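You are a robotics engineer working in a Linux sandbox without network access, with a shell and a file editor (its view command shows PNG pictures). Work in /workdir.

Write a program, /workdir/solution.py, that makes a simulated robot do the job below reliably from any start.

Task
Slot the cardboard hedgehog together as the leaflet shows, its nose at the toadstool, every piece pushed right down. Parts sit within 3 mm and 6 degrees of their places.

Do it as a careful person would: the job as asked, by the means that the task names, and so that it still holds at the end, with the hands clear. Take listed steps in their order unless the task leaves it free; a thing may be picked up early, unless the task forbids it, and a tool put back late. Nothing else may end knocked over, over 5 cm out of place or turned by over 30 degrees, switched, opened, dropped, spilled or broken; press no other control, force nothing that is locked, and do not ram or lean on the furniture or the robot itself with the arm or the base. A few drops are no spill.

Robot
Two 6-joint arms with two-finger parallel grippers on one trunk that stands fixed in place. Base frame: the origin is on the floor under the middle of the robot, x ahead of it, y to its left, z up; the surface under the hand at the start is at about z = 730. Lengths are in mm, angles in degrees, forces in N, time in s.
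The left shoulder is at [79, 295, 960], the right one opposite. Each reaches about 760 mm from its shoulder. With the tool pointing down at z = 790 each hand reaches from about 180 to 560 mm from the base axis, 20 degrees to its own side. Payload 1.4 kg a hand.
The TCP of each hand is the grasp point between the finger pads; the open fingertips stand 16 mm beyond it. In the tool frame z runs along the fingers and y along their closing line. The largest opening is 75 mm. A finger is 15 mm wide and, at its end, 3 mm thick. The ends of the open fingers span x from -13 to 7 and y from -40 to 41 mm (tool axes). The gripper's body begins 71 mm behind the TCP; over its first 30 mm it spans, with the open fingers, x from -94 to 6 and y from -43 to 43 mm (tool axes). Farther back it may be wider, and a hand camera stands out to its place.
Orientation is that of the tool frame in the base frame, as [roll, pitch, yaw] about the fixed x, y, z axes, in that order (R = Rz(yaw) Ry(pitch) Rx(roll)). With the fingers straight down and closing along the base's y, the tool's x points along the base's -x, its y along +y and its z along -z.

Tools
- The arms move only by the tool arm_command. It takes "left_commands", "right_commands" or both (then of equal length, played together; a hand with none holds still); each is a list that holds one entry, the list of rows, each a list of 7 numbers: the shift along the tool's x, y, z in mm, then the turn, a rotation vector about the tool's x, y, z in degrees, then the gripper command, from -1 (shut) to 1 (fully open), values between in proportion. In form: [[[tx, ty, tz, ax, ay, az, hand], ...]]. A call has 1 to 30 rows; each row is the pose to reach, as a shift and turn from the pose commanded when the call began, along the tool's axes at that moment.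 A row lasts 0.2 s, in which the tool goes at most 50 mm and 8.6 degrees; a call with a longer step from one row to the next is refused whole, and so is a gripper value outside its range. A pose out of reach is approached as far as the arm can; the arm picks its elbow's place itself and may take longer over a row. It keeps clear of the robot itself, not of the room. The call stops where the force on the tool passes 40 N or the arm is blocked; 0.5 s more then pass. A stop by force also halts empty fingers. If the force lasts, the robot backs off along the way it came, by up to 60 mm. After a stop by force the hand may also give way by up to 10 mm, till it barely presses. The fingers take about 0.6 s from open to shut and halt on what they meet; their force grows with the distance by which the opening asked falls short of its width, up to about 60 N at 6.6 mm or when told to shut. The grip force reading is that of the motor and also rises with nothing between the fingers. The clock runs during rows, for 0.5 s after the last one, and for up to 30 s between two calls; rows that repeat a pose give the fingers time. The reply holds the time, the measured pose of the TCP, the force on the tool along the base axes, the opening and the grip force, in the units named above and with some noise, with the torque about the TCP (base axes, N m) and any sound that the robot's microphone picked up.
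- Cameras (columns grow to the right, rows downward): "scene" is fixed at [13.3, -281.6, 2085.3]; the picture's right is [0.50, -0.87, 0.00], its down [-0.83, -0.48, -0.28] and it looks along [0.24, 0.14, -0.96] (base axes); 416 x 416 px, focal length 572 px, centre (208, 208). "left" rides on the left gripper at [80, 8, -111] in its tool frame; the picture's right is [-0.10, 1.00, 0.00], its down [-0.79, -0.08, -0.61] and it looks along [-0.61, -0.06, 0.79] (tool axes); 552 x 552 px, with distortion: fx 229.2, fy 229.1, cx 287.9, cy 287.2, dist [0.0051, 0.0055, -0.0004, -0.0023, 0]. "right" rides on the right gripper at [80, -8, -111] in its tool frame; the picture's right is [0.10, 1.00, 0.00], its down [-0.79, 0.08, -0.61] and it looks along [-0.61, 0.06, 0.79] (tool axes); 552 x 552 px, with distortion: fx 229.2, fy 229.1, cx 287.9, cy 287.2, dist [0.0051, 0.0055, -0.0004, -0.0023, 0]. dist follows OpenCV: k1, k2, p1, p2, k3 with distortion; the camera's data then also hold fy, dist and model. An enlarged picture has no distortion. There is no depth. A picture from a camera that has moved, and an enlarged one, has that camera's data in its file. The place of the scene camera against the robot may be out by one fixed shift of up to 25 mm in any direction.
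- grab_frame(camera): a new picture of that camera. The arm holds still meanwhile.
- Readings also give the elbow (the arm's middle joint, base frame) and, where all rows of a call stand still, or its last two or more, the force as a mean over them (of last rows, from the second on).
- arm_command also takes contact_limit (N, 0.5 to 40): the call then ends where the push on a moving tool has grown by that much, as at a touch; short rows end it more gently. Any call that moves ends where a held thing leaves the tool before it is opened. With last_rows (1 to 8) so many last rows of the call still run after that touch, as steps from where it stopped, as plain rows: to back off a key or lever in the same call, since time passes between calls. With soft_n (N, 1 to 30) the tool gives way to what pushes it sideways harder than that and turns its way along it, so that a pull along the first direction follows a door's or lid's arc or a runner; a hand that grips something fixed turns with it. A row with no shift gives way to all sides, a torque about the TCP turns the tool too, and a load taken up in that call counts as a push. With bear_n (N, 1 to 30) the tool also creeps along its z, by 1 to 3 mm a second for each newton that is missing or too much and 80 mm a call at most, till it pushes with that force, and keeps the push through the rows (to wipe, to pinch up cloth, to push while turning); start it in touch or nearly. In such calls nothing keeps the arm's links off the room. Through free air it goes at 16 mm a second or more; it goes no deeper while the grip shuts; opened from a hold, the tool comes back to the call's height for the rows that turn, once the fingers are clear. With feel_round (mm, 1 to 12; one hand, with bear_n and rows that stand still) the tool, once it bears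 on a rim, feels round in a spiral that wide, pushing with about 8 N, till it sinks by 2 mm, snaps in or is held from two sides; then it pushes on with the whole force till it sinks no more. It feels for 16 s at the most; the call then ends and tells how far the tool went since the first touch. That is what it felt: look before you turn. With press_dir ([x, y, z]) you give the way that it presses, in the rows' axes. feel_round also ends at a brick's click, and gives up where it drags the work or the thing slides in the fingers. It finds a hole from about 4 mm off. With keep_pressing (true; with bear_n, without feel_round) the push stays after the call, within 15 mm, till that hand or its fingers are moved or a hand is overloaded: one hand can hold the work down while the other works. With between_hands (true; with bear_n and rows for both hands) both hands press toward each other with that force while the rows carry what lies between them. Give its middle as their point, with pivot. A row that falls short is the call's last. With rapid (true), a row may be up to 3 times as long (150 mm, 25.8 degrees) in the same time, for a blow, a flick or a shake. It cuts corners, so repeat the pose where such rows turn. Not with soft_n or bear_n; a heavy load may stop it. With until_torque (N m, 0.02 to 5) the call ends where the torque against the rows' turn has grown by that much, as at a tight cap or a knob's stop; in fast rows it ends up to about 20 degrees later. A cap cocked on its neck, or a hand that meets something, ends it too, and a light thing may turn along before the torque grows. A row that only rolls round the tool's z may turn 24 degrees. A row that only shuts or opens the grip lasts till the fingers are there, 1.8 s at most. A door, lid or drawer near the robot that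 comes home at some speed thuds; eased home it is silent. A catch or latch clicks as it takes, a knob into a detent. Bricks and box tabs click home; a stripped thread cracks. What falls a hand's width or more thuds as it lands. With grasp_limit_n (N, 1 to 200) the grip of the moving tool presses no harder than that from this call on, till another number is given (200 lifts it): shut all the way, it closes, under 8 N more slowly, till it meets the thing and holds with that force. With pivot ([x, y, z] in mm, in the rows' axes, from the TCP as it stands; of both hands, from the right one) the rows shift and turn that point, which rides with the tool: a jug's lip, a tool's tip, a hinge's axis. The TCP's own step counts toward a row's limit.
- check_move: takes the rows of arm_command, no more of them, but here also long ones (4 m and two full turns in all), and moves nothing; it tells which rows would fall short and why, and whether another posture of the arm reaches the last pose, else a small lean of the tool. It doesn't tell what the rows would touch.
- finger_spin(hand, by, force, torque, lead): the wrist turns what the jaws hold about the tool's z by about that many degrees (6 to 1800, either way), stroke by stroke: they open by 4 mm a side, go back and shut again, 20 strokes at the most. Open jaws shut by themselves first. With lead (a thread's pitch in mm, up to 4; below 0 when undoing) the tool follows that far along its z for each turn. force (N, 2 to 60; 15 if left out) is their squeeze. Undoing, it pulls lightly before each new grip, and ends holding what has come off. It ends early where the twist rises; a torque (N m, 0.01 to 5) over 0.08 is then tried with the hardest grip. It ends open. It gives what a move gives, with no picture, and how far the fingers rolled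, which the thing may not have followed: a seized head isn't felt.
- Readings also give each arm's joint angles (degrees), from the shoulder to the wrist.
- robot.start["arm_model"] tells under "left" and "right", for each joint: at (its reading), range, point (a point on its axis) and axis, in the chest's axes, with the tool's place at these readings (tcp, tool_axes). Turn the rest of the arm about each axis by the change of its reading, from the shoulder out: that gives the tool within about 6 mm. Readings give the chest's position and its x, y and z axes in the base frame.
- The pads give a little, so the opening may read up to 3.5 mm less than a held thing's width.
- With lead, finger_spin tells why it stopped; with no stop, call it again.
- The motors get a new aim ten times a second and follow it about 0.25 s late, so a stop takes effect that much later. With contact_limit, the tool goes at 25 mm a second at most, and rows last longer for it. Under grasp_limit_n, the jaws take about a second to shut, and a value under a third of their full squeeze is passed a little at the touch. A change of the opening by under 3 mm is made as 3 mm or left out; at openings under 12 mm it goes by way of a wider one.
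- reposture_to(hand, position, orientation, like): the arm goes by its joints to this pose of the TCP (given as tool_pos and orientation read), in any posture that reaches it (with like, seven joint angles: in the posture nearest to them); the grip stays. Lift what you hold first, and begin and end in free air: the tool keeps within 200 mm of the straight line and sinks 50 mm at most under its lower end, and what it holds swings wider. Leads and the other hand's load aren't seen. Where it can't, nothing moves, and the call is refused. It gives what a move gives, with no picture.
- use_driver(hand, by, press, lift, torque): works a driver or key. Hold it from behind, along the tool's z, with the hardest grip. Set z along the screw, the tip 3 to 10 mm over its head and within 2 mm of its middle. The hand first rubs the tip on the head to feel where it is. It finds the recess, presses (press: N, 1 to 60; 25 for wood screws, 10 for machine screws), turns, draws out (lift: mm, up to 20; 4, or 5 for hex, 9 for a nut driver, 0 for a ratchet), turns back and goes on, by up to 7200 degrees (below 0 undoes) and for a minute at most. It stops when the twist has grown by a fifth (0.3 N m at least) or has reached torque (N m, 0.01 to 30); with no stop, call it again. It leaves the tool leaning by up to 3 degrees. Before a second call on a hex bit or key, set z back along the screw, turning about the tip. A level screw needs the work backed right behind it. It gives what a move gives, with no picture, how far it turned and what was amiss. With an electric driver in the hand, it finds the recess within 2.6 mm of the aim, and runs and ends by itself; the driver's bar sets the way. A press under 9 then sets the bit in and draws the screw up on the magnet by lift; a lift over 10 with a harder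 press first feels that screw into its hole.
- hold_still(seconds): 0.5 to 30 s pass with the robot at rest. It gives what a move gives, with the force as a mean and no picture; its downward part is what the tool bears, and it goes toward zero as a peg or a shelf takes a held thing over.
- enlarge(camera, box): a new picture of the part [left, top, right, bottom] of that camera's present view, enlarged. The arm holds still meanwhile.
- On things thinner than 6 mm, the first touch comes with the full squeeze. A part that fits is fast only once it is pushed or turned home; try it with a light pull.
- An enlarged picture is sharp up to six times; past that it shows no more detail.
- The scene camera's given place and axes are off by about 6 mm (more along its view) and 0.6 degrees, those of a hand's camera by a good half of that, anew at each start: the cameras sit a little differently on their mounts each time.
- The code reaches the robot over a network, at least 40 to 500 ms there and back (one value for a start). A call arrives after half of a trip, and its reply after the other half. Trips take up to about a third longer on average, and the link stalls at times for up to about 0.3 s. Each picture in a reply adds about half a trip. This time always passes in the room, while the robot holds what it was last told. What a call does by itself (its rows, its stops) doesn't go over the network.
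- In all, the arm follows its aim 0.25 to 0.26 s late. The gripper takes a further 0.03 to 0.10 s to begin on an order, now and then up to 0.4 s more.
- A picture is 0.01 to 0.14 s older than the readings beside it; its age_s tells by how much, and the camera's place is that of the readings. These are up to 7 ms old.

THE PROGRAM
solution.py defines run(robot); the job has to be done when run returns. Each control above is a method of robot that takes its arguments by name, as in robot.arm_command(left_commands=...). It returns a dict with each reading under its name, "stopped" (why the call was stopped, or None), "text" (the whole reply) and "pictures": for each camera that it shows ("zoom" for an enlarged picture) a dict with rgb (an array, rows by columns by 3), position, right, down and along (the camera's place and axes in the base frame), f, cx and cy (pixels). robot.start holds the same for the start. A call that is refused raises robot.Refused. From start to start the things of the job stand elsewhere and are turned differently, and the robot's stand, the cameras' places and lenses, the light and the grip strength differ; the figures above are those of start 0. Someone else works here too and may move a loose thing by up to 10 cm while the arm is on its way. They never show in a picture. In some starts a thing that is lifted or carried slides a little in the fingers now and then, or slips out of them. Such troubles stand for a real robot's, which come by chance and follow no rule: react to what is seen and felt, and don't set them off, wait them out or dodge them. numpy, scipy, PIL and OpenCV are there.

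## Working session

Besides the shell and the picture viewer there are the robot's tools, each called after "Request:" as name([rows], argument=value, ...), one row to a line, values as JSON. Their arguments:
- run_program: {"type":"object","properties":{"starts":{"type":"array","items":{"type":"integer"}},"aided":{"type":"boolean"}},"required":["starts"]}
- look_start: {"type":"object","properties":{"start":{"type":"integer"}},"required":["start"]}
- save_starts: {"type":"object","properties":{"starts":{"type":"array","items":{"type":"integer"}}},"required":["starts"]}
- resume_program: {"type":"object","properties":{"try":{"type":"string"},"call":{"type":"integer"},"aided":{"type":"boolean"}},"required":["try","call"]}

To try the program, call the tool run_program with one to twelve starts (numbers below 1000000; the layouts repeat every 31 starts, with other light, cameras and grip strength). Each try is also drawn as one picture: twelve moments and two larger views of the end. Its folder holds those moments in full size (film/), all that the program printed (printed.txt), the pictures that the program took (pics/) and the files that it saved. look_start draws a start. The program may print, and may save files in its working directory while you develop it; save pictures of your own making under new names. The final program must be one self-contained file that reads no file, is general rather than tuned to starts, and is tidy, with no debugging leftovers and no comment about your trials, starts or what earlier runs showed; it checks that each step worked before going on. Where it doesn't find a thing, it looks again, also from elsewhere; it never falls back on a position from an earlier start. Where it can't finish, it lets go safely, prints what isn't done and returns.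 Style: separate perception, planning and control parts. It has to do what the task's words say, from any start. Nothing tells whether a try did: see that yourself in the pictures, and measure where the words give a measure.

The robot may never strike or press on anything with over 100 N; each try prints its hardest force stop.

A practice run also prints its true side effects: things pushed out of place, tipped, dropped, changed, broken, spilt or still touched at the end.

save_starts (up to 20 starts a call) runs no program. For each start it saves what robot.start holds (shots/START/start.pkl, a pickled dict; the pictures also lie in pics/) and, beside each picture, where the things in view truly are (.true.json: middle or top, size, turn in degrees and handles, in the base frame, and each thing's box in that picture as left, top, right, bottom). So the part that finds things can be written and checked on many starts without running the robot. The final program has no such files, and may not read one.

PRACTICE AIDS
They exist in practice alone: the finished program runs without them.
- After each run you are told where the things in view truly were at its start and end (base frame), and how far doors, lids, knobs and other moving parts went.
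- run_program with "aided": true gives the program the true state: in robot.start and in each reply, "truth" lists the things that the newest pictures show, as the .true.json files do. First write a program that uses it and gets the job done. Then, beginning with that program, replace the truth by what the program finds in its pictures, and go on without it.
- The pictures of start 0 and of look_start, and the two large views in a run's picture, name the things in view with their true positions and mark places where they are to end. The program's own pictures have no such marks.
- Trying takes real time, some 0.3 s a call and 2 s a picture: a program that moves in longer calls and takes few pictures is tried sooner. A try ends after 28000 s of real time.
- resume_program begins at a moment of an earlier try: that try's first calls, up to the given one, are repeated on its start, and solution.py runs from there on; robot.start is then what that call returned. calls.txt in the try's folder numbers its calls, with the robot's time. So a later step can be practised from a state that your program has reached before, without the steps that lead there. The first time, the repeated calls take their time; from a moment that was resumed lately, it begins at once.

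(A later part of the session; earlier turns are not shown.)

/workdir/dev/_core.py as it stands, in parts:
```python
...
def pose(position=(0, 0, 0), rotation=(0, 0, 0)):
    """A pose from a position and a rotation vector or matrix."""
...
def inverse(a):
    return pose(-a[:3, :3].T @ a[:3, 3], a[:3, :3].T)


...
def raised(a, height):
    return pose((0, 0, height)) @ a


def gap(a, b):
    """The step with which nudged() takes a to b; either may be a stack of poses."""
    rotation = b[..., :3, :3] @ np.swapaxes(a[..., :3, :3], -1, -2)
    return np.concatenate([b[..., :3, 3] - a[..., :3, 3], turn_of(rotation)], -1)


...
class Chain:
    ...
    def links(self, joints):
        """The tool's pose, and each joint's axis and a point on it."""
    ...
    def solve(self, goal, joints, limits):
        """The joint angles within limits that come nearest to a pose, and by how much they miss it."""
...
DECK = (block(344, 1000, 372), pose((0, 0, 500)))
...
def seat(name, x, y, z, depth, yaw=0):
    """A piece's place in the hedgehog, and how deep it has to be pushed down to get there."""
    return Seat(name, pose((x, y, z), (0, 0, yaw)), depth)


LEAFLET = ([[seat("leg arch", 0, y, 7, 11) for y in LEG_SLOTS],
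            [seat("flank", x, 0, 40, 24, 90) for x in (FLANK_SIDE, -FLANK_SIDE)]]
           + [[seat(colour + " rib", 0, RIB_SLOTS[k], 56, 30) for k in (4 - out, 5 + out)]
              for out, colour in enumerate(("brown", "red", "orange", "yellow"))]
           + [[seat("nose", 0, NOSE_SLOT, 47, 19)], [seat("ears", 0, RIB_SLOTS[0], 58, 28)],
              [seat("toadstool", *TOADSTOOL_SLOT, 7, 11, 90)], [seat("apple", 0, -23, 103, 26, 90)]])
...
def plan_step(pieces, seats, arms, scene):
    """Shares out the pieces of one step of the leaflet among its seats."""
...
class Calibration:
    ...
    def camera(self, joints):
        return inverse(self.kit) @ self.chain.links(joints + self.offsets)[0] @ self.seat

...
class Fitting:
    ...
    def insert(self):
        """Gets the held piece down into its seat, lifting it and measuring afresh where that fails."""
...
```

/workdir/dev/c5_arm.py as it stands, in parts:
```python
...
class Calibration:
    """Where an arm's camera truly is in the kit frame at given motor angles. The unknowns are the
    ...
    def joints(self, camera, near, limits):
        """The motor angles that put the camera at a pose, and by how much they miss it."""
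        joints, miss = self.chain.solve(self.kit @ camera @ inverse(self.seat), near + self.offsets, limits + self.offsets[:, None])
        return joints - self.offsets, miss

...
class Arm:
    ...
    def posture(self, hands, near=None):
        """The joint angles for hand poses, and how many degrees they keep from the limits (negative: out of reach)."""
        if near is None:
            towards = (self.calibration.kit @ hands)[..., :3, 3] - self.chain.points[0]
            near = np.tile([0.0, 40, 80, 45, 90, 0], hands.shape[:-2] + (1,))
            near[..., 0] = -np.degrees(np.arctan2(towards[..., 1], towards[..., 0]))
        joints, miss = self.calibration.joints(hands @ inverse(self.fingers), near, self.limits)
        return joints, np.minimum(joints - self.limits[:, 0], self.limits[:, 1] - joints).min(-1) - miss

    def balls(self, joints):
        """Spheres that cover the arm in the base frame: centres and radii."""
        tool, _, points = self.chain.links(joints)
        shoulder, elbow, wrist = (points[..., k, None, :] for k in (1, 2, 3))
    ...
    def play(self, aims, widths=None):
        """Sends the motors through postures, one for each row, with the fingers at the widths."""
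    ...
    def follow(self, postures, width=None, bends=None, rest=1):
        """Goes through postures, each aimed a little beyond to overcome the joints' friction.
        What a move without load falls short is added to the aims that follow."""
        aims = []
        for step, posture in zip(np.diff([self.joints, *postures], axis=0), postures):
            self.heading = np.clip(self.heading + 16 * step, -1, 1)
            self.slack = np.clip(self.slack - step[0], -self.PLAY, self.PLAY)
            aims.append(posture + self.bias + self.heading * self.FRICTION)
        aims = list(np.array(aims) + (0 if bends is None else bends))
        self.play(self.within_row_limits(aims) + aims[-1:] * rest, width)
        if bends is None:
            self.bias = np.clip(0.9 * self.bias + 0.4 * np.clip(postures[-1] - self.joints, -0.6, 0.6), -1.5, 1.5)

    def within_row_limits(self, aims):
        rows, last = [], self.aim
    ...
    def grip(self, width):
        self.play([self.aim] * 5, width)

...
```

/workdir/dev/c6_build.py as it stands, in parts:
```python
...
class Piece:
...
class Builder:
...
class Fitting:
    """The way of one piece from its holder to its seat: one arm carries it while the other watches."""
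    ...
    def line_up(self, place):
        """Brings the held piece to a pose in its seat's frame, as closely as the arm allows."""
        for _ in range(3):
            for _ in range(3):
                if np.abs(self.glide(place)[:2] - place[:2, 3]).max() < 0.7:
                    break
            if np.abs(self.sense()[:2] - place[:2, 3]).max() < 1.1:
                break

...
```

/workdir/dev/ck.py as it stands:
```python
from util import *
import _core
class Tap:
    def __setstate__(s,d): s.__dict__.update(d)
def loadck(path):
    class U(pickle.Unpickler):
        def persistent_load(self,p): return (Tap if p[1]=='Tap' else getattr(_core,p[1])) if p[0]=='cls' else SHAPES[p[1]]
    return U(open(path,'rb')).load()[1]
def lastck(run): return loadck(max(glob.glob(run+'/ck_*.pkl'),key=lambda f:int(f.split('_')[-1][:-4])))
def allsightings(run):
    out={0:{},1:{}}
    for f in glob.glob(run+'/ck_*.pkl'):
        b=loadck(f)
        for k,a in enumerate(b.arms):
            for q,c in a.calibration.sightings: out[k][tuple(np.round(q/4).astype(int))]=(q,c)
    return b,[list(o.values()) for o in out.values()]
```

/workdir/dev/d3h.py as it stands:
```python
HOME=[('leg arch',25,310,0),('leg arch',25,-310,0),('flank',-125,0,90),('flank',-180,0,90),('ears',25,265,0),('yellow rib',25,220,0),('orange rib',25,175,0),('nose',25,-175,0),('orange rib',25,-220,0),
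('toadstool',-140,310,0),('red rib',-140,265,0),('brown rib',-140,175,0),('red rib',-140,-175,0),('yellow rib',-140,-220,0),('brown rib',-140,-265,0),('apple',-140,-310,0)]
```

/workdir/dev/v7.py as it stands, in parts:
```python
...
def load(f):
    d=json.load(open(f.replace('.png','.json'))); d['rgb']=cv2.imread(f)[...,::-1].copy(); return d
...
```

```bash
cd /workdir; grep calib runs/031_start110/log.txt; python3 dev/fitm.py runs/028_start{110,93,99,108,113,123}; grep calib runs/027_start*/log.txt | cut -c1-220
```

```text
calib [ -1.3  -0.1   2.7   7.7  -2.2  -1.5   2.9  -1.2   0.   -0.1  -0.1  -0.  -80.  -34.4  -0.3   0.1  -0.1   1. ]
t110 l 13 23 A 1.4/0.15 C 1.2/0.15 Bbase 2.3/0.72 Btool 2.2/0.76 Bbase+o 1.1/0.12 Btool+o 0.7/0.14 Bboth+o 0.9/0.12 [-0.6  0.5  0.1  2.   0.4 -2.4 -1. ]
t110 r 13 59 A 1.8/0.16 C 0.9/0.16 Bbase 10.6/3.38 Btool 12.2/5.05 Bbase+o 1.6/0.15 Btool+o 1.7/0.16 Bboth+o 1.6/0.15 [-0.7 -0.   1.3  8.9 -2.2 -1.5  2.3]
rt93 l 15 35 A 0.6/0.16 C 0.6/0.16 Bbase 2.4/0.84 Btool 3.3/0.97 Bbase+o 0.6/0.15 Btool+o 0.6/0.16 Bboth+o 0.6/0.14 [-0.2  0.5 -0.2  2.5 -1.1  1.7  0. ]
rt93 r 21 75 A 0.5/0.13 C 0.5/0.13 Bbase 1.9/0.58 Btool 2.7/0.71 Bbase+o 0.5/0.12 Btool+o 0.5/0.13 Bboth+o 0.5/0.12 [-0.1  0.3  0.2 -2.3 -0.8  0.8  0.1]
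rt99 l 15 49 A 0.6/0.13 C 0.6/0.13 Bbase 1.4/0.55 Btool 1.2/0.70 Bbase+o 0.6/0.12 Btool+o 0.6/0.13 Bboth+o 0.6/0.12 [-1.1  0.4 -0.  -1.  -1.5 -1.9  0.1]
rt99 r 21 68 A 0.6/0.12 C 0.6/0.12 Bbase 1.2/0.61 Btool 2.7/0.64 Bbase+o 0.6/0.11 Btool+o 0.6/0.12 Bboth+o 0.6/0.11 [ 0.4  0.   0.5 -1.3  2.  -0.9  0.1]
t108 l 15 48 A 0.9/0.12 C 0.9/0.12 Bbase 1.5/0.61 Btool 1.7/0.63 Bbase+o 0.9/0.11 Btool+o 0.9/0.12 Bboth+o 0.9/0.11 [ 1.1  1.1  0.2  0.8 -0.6  6.7 -0. ]
t108 r 21 76 A 0.6/0.12 C 0.6/0.12 Bbase 1.6/0.41 Btool 3.6/0.46 Bbase+o 0.6/0.11 Btool+o 0.6/0.12 Bboth+o 0.6/0.11 [ 1.3  1.1  0.9 -2.7  1.2  3.1  0.3]
t113 l 15 35 A 1.1/0.19 C 0.8/0.19 Bbase 4.3/1.30 Btool 4.0/1.72 Bbase+o 1.2/0.18 Btool+o 1.1/0.19 Bboth+o 1.2/0.18 [-0.5  0.9  0.5  3.2  1.8 -2.2  0.5]
t113 r 21 56 A 0.6/0.13 C 0.5/0.13 Bbase 1.2/0.35 Btool 2.7/0.42 Bbase+o 0.6/0.12 Btool+o 0.6/0.13 Bboth+o 0.6/0.12 [ 0.3  0.6 -0.1 -1.4  1.1 -0.5  0.1]
t123 l 25 54 A 0.6/0.13 C 0.5/0.13 Bbase 0.8/0.28 Btool 1.8/0.30 Bbase+o 0.5/0.12 Btool+o 0.6/0.13 Bboth+o 0.5/0.12 [ 0.9  0.5  0.3 -1.1  0.9  2.   0.3]
t123 r 16 54 A 0.7/0.25 C 0.7/0.25 Bbase 3.1/0.98 Btool 5.6/1.20 Bbase+o 0.7/0.24 Btool+o 0.7/0.24 Bboth+o 0.6/0.23 [ 0.1  0.  -0.3 -3.   1.4 -1.5  0.2]
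runs/027_start0/log.txt:calib [ -0.2   0.4   0.5   1.6  -0.9   1.8   0.4  -0.7   0.    0.1  -0.3  -0.  -13.5   2.   -0.6  -0.    0.1   1.7] [ 417.2 -106.4  749.4   -0.     0.1   -0.2]
runs/027_start0/log.txt:calib [-0.1 -0.  -0.2 -1.8 -0.9  0.8  1.3 -0.4  0.6 -0.  -0.3  0.  14.  12.7  1.4  0.   0.1 -0.6] [ 435.  -101.2  751.4    0.     0.1    0.1]
runs/027_start11/log.txt:calib [ -0.9   0.6  -0.1   1.9  -2.8   1.    1.1  -0.7  -3.   -0.1  -0.   -0.  -18.5   0.1  -1.4  -0.1   0.1   1.4] [ 470.9 -153.2  748.6   -0.1    0.1   -0.2]
runs/027_start11/log.txt:calib [ -0.3  -0.    0.7   1.4  -0.6  -0.1  -0.2  -0.    0.4  -0.3  -0.3  -0.  -15.3  -0.9   1.4  -0.    0.    0. ] [ 463.  -151.5  751.4   -0.     0.     0.1]
runs/027_start13/log.txt:calib [ -0.4   1.    0.8   2.8  -0.4  -0.7  -0.1  -1.1   0.5   0.1  -0.3   0.1 -24.7  17.7  -1.9  -0.1   0.1  -0.6] [510.1 -46.7 748.1  -0.1   0.1   0.3]
runs/027_start13/log.txt:calib [  0.4   0.2   0.5   1.    0.3   2.   -1.3   0.1  -1.    0.2  -0.1   0.1 -10.1  -3.   -0.6   0.1   0.   -1.6] [511.5 -45.7 749.4   0.1  -0.    0.6]
runs/027_start20/log.txt:calib [  0.2   1.    0.4   2.9   2.6  -2.4   1.    0.1  -0.9  -0.2  -0.4   0.1 -18.9  33.6  -3.1  -0.1   0.1  -2.2] [470.1 -96.7 746.9  -0.1   0.1   0.4]
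runs/027_start20/log.txt:calib [ 0.3  0.1 -0.1 -1.2  1.1 -0.8  0.4 -0.1 -1.2 -0.1 -0.3 -0.  11.8 -3.   0.   0.   0.1  0.8] [ 477.8 -101.   750.     0.     0.1    0. ]
runs/027_start3/log.txt:calib [  0.    0.4   0.6   1.7  -0.5   0.7   0.3  -0.2  -1.   -0.   -0.3  -0.  -16.8   8.8  -1.   -0.1   0.1   0.6] [517.9  -0.6 749.   -0.1   0.1  -0.4]
runs/027_start3/log.txt:calib [  0.8   0.5   0.3   3.5   1.9   1.    0.1   0.6  -0.3   0.   -0.3   0.  -23.2 -23.1  -1.    0.1   0.1  -0.6] [507.2   2.8 749.    0.1   0.    0.6]
runs/027_start30/log.txt:calib [ 0.6  0.1 -0.1 -0.5  0.9  2.1  1.   0.1 -1.7  0.  -0.3 -0.1  5.3 -5.2 -2.8 -0.1  0.   1.7] [434.   46.1 747.2  -0.1   0.   -0.3]
runs/027_start30/log.txt:calib [ 0.2 -0.  -0.8 -2.2  1.3 -1.5 -0.3  0.1  0.7  0.1  0.  -0.1 22.7  8.9  2.5  0.1  0.   1.4] [438.3  43.  752.5   0.1   0.   -0.2]
```

```bash
cd /workdir; python3 - <<'E'
import sys,re; sys.path.insert(0,'dev')
from ck import *
def show(a,rows,org):
    for q,c in rows:
        T=pose(org)@c@inverse(a.mount)
        qt,miss=a.chain.solve(T,q,a.chain.limits+[-15,15])
        print(q.round(0),(qt-q).round(1),round(float(miss),1),'tcp err',gap(a.chain.links(q)[0],T).round(1))
b,S=allsightings('runs/028_start110'); a=b.arms[1]
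show(a,sorted(S[1],key=lambda s:-s[0][2]),(514.9,-50.25,750))
L=open('runs/031_start110/log.txt').read().split('\n'); rows=[]
nums=lambda s:[float(x) for x in re.findall(r'-?\d+\.?\d*',s)]
for k,l in enumerate(L):
    if l.startswith('dz'):
        q=np.array(nums(L[k-1])[:6]); v=nums(l); c=a.calibration.camera(q); c[:3,3]=v[2:5]; rows.append((q,c))
print(); show(a,rows[:9],(514.9,-50.25,750))
b,S=allsightings('runs/028_start112'); a=b.arms[0]; print()
show(a,sorted(S[0],key=lambda s:-s[0][2])[::3],(514.9,-.25,750))
E
```

```text
[ 49.  -2. 111.  41. 116.  45.] [-6.   4.4 -1.4  4.9 -4.6 -7.5] 0.0 tcp err [  6.3 -33.1 -26.7  -7.    8.3   2.2]
[ 7.  4. 95. 58. 94.  8.] [-1.5  8.1 -7.   8.9 -2.5 -2.8] 0.0 tcp err [ -4.9  -4.5 -16.5   0.4  10.3   1.9]
[-10.   4.  94.  58.  90.  -9.] [ 0.6  8.  -7.   9.  -1.8 -0.7] 0.0 tcp err [ -3.4   9.1 -16.1   3.2   9.6   1.9]
[ 11.  16.  89.  42.  54. -54.] [-2.1  9.  -9.8 12.7 -2.9 -3.8] 0.0 tcp err [ -0.3  -9.8 -23.9  -0.4   9.6   1.9]
[23.  8. 88. 60. 97. 24.] [-3.1  7.3 -6.5  9.1 -2.8 -4.3] 0.0 tcp err [ -3.6 -16.8 -16.8  -2.5  10.1   1.9]
[ 36.  21.  74.  65. 102.  37.] [-3.9  6.7 -7.1 10.  -3.  -5.2] 0.0 tcp err [ -0.4 -27.1 -16.2  -4.7   9.6   1.8]
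[30. 38. 73. 50. 97. 31.] [ -3.1   8.  -11.1  13.2  -2.6  -4.4] 0.0 tcp err [ -3.9 -25.5 -14.7  -3.7  10.    1.8]
[-7. 48. 72. 39. 91. -5.] [ -0.1   9.6 -15.9  16.5  -2.2  -1.3] 0.0 tcp err [ -9.4   5.6 -12.2   3.    9.9   1.8]
[20. 45. 72. 40. 88. 23.] [ -2.2   9.  -13.9  15.3  -2.3  -3.4] 0.0 tcp err [ -7.7 -18.1 -16.1  -2.2  10.1   1.8]
[23. 50. 68. 43. 96. 25.] [ -2.4   8.8 -14.1  15.4  -2.4  -3.7] 0.0 tcp err [ -7.8 -21.7 -13.7  -2.7  10.1   1.8]
[-6. 44. 68. 47. 91. -5.] [ -0.1  10.3 -16.4  16.3  -2.2  -1.4] 0.0 tcp err [ -9.5   5.8 -13.8   2.9  10.    1.9]
[23. 48. 61. 52. 97. 25.] [ -2.4   9.7 -15.1  15.5  -2.5  -3.7] 0.0 tcp err [ -8.4 -21.  -15.5  -2.6  10.2   1.8]
[26. 33. 59. 69. 98. 22.] [ -2.9   8.9 -12.   12.9  -2.6  -4.2] 0.0 tcp err [ -5.1 -21.9 -15.   -2.9  10.    1.8]

[ 32.  46.  62.  54.  79. -56.] [ -3.3   8.7 -12.9  14.9  -2.2  -4.8] 0.0 tcp err [ -1.4 -29.5 -18.7  -4.    9.    1.7]
[ 32.  47.  59.  55.  78. -56.] [ -3.2   9.2 -13.9  15.4  -2.3  -4.6] 0.0 tcp err [ -2.  -29.1 -19.1  -3.9   9.    1.7]
[ 31.  50.  54.  56.  78. -57.] [ -3.2  10.  -15.7  16.4  -2.3  -4.6] 0.0 tcp err [ -2.8 -29.5 -19.3  -3.8   9.    1.7]
[ 30.  53.  48.  60.  78. -58.] [ -3.1  10.3 -16.3  16.7  -2.2  -4.5] 0.0 tcp err [ -5.8 -30.1 -20.5  -3.7   9.    1.7]
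[ 30.  56.  44.  62.  78. -58.] [ -3.   10.2 -16.3  16.8  -2.2  -4.4] 0.0 tcp err [ -9.  -31.5 -20.5  -3.6   9.1   1.7]
[ 32.  46.  48.  67.  78. -56.] [ -3.3  10.1 -15.1  15.8  -2.2  -4.8] 0.0 tcp err [ -3.  -30.2 -20.3  -4.    9.    1.7]
[ 32.  48.  43.  69.  78. -56.] [ -3.1  10.7 -16.5  16.5  -2.3  -4.6] 0.0 tcp err [ -5.9 -30.2 -22.   -3.9   9.    1.7]
[ 31.  52.  37.  67.  78. -57.] [ -3.1   8.6 -11.9  14.1  -2.5  -4.5] 0.0 tcp err [ -9.2 -32.1 -29.   -4.    8.9   1.8]
[ 30.  57.  34.  62.  78. -58.] [-2.9  3.3 -1.6  8.9 -2.5 -4.3] 0.0 tcp err [-16.7 -35.1 -32.7  -3.9   8.9   1.9]

[  9.   9. 142.  -2.  96.   5.] [-0.4 -3.2  3.  -3.6 -1.7  1.7] 0.0 tcp err [ 1.2 -4.1  8.7 -2.9 -3.7  1. ]
[ 26.  10. 136.   5. 106.  20.] [ 0.6 -2.9  2.9 -3.5 -0.9  2.2] 0.0 tcp err [-1.2 -7.8  7.3 -3.6 -2.9  0.8]
[ 32.  12. 129.  15. 115.  22.] [ 0.5 -2.6  2.7 -3.4 -1.   2.4] 0.0 tcp err [-1.2 -8.1  4.3 -3.9 -2.7  1. ]
[  4.  32. 100.  17.  91.  -2.] [-0.6 -2.9  3.8 -4.5 -1.9  1.7] 0.0 tcp err [ 0.4 -2.2  9.2 -2.8 -3.4  1. ]
[ 47.  11.  95.  55. 112.  41.] [ 1.4 -2.   2.5 -3.4 -0.3  3.3] 0.0 tcp err [ -5.1 -12.1   1.9  -4.   -1.8   1.4]
[ 48.  13.  94.  55. 112.  42.] [ 1.3 -2.   2.5 -3.4 -0.4  3.2] 0.0 tcp err [ -5.  -12.    1.8  -4.   -1.7   1.3]
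[ 25.  18.  92.  36.  69. -29.] [ 0.7 -3.4  3.9 -4.1 -0.5  2.5] 0.0 tcp err [-6.9 -5.9  9.3 -2.7 -1.6  0.9]
[ 30.  37.  87.  27. 108.  23.] [ 0.3 -2.6  3.9 -4.6 -1.   2.2] 0.0 tcp err [-1.1 -6.9  6.  -3.6 -2.5  1. ]
[16. 45. 85. 24. 99. 12.] [-0.3 -2.9  4.6 -5.3 -1.5  1.8] 0.0 tcp err [ 1.  -3.7  7.  -3.2 -3.1  1.2]
[ 30.  35.  81.  36. 108.  23.] [ 0.5 -2.6  3.9 -4.5 -1.   2.2] 0.0 tcp err [-1.5 -8.5  5.2 -3.5 -2.4  0.9]
[ 33.  48.  80.  24. 109.  25.] [ 0.1 -2.7  4.7 -5.5 -1.2  1.9] 0.0 tcp err [-0.7 -6.4  5.9 -3.9 -2.4  0.9]
[ 18.  43.  76.  55.  63. -71.] [ 0.1 -4.1  6.5 -6.1 -0.9  2.5] 0.0 tcp err [-4.6 -2.6  4.1 -2.  -2.   2. ]
[26. 24. 71. 76. 97. 24.] [ 0.6 -3.2  4.3 -4.8 -1.   2.7] 0.0 tcp err [-0.6 -9.3  1.2 -3.1 -2.9  1.9]
[ 32.  50.  62.  45. 106.  27.] [ 0.1 -3.5  6.1 -6.2 -1.1  2.2] 0.0 tcp err [-0.6 -6.6  4.3 -3.8 -2.5  1.3]
[35. 34. 55. 80. 96. 18.] [ 0.8 -3.4  5.5 -5.5 -0.9  3. ] 0.0 tcp err [ -2.7 -10.9  -0.2  -3.3  -2.1   1.9]
[36. 38. 49. 81. 98. 36.] [ 0.7 -3.9  6.4 -6.  -0.8  2.8] 0.0 tcp err [ -2.  -10.1   0.9  -3.4  -2.2   1.8]
```

```bash
cd /workdir; python3 - <<'E'
s=open('dev/c5_arm.py').read()
s=s.replace('''        joints, miss = self.calibration.joints(hands @ inverse(self.fingers), near, self.limits)
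        return joints, np.minimum(joints - self.limits[:, 0], self.limits[:, 1] - joints).min(-1) - miss
''','''        joints, miss = self.calibration.joints(hands @ inverse(self.fingers), near, self.limits)
        unsure = 2 * self.calibration.offsets
        above = (joints - self.limits[:, 0] + np.minimum(unsure, 0)) * (1, 1, 0.3, 1, 1, 1)
        below = self.limits[:, 1] - joints - np.maximum(unsure, 0)
        return joints, np.maximum(np.minimum(above, below).min(-1), 0) - miss
''')
s=s.replace('''"""The joint angles for hand poses, and how many degrees they keep from the limits (negative: out of reach)."""''','''"""The joint angles for hand poses, and how well they keep from the limits (negative: out of reach).
        A nearly straight elbow counts most, because the hand then follows the motors poorly."""''')
s=s.replace('''        if bends is None:
            self.bias =''','''        if bends is None:
            if np.abs(self.aim - self.bias - self.joints).max() > 1:
                self.play([self.aim] * 3)
            self.bias =''')
open('dev/c5_arm.py','w').write(s)
s=open('dev/c6_build.py').read()
s=s.replace('''        for _ in range(3):
            for _ in range(3):
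                if np.abs(self.glide''','''        for _ in range(5):
            for _ in range(3):
                if np.abs(self.glide''')
open('dev/c6_build.py','w').write(s)
E
cat > dev/pl2.py <<'E'
from util import *
from d3h import HOME
import time
class R: pass
def mk(px,py):
    r=R(); r.start=pickle.load(open('/workdir/shots/5/start.pkl','rb')); b=Builder(r)
    for a in b.arms:
        a.calibration=Calibration(a.chain,a.mount,pose((px,py,750))); a.joints=a.parking; a.opening=12
    b.scene.pieces=[Piece(n,pose((x,y,0),(0,0,a))) for n,x,y,a in HOME]
    b.scene.surroundings=[(DECK[0],pose((-px,-py,-750))@DECK[1])]
    return b
if __name__=='__main__':
  for px,py in eval(sys.argv[1]):
    b=mk(px,py); row=[]; t=time.time()
    for seats in LEAFLET:
        for k in range(len(seats)):
            p=plan_step([q for q in b.scene.pieces if q.name==seats[0].name and not q.seated],seats[k:],b.arms,b.scene)[0]
            f=Fitting(b,p); J,e=p.arm.posture(np.array([p.piece.pose,raised(p.piece.pose,45),f.target,raised(f.target,p.seat.depth+16)])@p.grip)
            row.append(f'{p.piece.name[:3]}{p.arm.side[0].upper()}{np.degrees(np.arccos(-p.grip[2,2])):.0f}/{J[:,2].min():.0f}/{e.min():.0f}')
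            p.piece.pose,p.piece.seated=f.target,True
    print((px,py),*row,f'{time.time()-t:.0f}s',flush=True)
E
python3 dev/pl2.py "[(525,-100),(525,-50),(525,0),(475,-150),(475,-50)]" & python3 dev/pl2.py "[(475,50),(425,50),(425,-100),(475,0)]"; wait
```

```text
(475, 50) legL15/77/16 legR25/75/16 flaL35/75/16 flaL20/71/15 broL30/77/16 broR25/56/10 redL25/76/16 redR25/64/13 oraL20/72/15 oraR30/78/17 yelL25/84/19 yelR25/74/16 nosL45/46/7 earL15/79/17 toaL15/98/18 appR30/29/2 12s
(525, -100) legL45/69/14 legR25/78/17 flaR55/68/14 flaR40/68/14 broR30/76/16 broR25/73/15 redL55/68/14 redR25/75/16 oraL50/71/15 oraR30/88/20 yelL50/75/16 yelR25/80/17 nosR45/75/16 earL45/77/17 toaL35/75/16 appR55/59/11 13s
(425, 50) legL10/86/19 legR15/77/16 flaL15/74/16 flaL10/76/16 broL15/72/15 broR15/59/11 redL15/73/15 redR15/63/12 oraL10/74/16 oraR20/76/16 yelL10/78/17 yelR10/66/13 nosL45/63/12 earL15/94/22 toaL15/113/17 appR10/22/-5 12s
(525, -50) legL40/76/16 legR25/79/17 flaR55/66/13 flaR40/62/12 broL55/77/16 broR30/72/15 redL45/72/15 redR35/85/19 oraL45/79/17 oraR30/81/18 yelL40/72/15 yelR25/74/16 nosR45/58/11 earL35/75/16 toaL30/78/17 appR50/55/10 13s
(425, -100) legL30/76/16 legR10/89/20 flaR10/80/17 flaR10/87/20 broR10/77/16 broR10/80/17 redR15/38/5 redR10/84/19 oraL40/76/16 oraR10/88/20 yelL35/77/17 yelR5/84/19 nosR45/99/23 earL25/75/16 toaL20/106/-12 appR20/91/14 12s
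(525, 0) legL30/74/15 legR30/79/17 flaR55/60/11 flaL50/65/13 broL45/76/16 broR40/79/17 redL40/73/15 redR35/75/16 oraL40/79/17 oraR30/73/15 yelL35/76/16 yelR35/84/19 nosR50/42/6 earL35/86/19 toaL30/83/18 appR50/52/9 12s
(475, 0) legL20/74/15 legR20/79/17 flaL45/72/15 flaR30/73/15 broL30/63/12 broR25/71/15 redL25/66/13 redR25/75/16 oraL30/79/17 oraR20/72/15 yelL25/75/16 yelR25/84/19 nosR45/52/9 earL25/86/19 toaL25/98/23 appR30/49/8 13s
(475, -150) legL45/65/13 legR15/74/15 flaR15/72/15 flaR10/78/17 broR15/77/16 broR15/76/16 redR25/67/13 redR10/72/15 oraR35/71/15 oraR10/74/16 yelL50/70/15 yelR10/76/16 nosR45/101/24 earL45/74/16 toaL25/73/15 appR20/75/13 13s
(475, -50) legL30/77/17 legR10/72/15 flaR35/75/16 flaR20/71/15 broR30/67/13 broR20/73/15 redL30/53/9 redR25/84/19 oraL35/73/15 oraR20/81/18 yelL35/79/17 yelR25/91/21 nosR45/73/15 earL25/75/16 toaL25/92/21 appR25/55/10 12s
```

```bash
cd /workdir; ls; ls dev; wc -l dev/c*_*.py
```

```text
__pycache__
dev
dev_bak_027
pics
runs
shots
solution.py
start0
G.pkl
_core.py
ba.py
ba1.py
bad.py
base0.py
bl.py
bl2.py
c1_geom.py
c2_kit.py
c3_see.py
c4_plan.py
c5_arm.py
c6_build.py
c7_run.py
camlib.py
ck.py
d1.py
d2.py
d3.py
d3h.py
d4.py
fitm.py
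h.py
id1.py
id2.py
kin.py
mk.sh
mont.py
old_arm.py
pl.py
pl2.py
reach.py
res.sh
s1.py
s2.py
show.py
st.py
t1.py
t2.py
t3.py
t4.py
t5.py
t_shapes.py
util.py
v1.py
v2.py
v3.py
v4.py
v5.py
v6.py
v7.py
v8.py
  147 dev/c1_geom.py
  167 dev/c2_kit.py
  447 dev/c3_see.py
  159 dev/c4_plan.py
  216 dev/c5_arm.py
  429 dev/c6_build.py
   17 dev/c7_run.py
 1582 total
```

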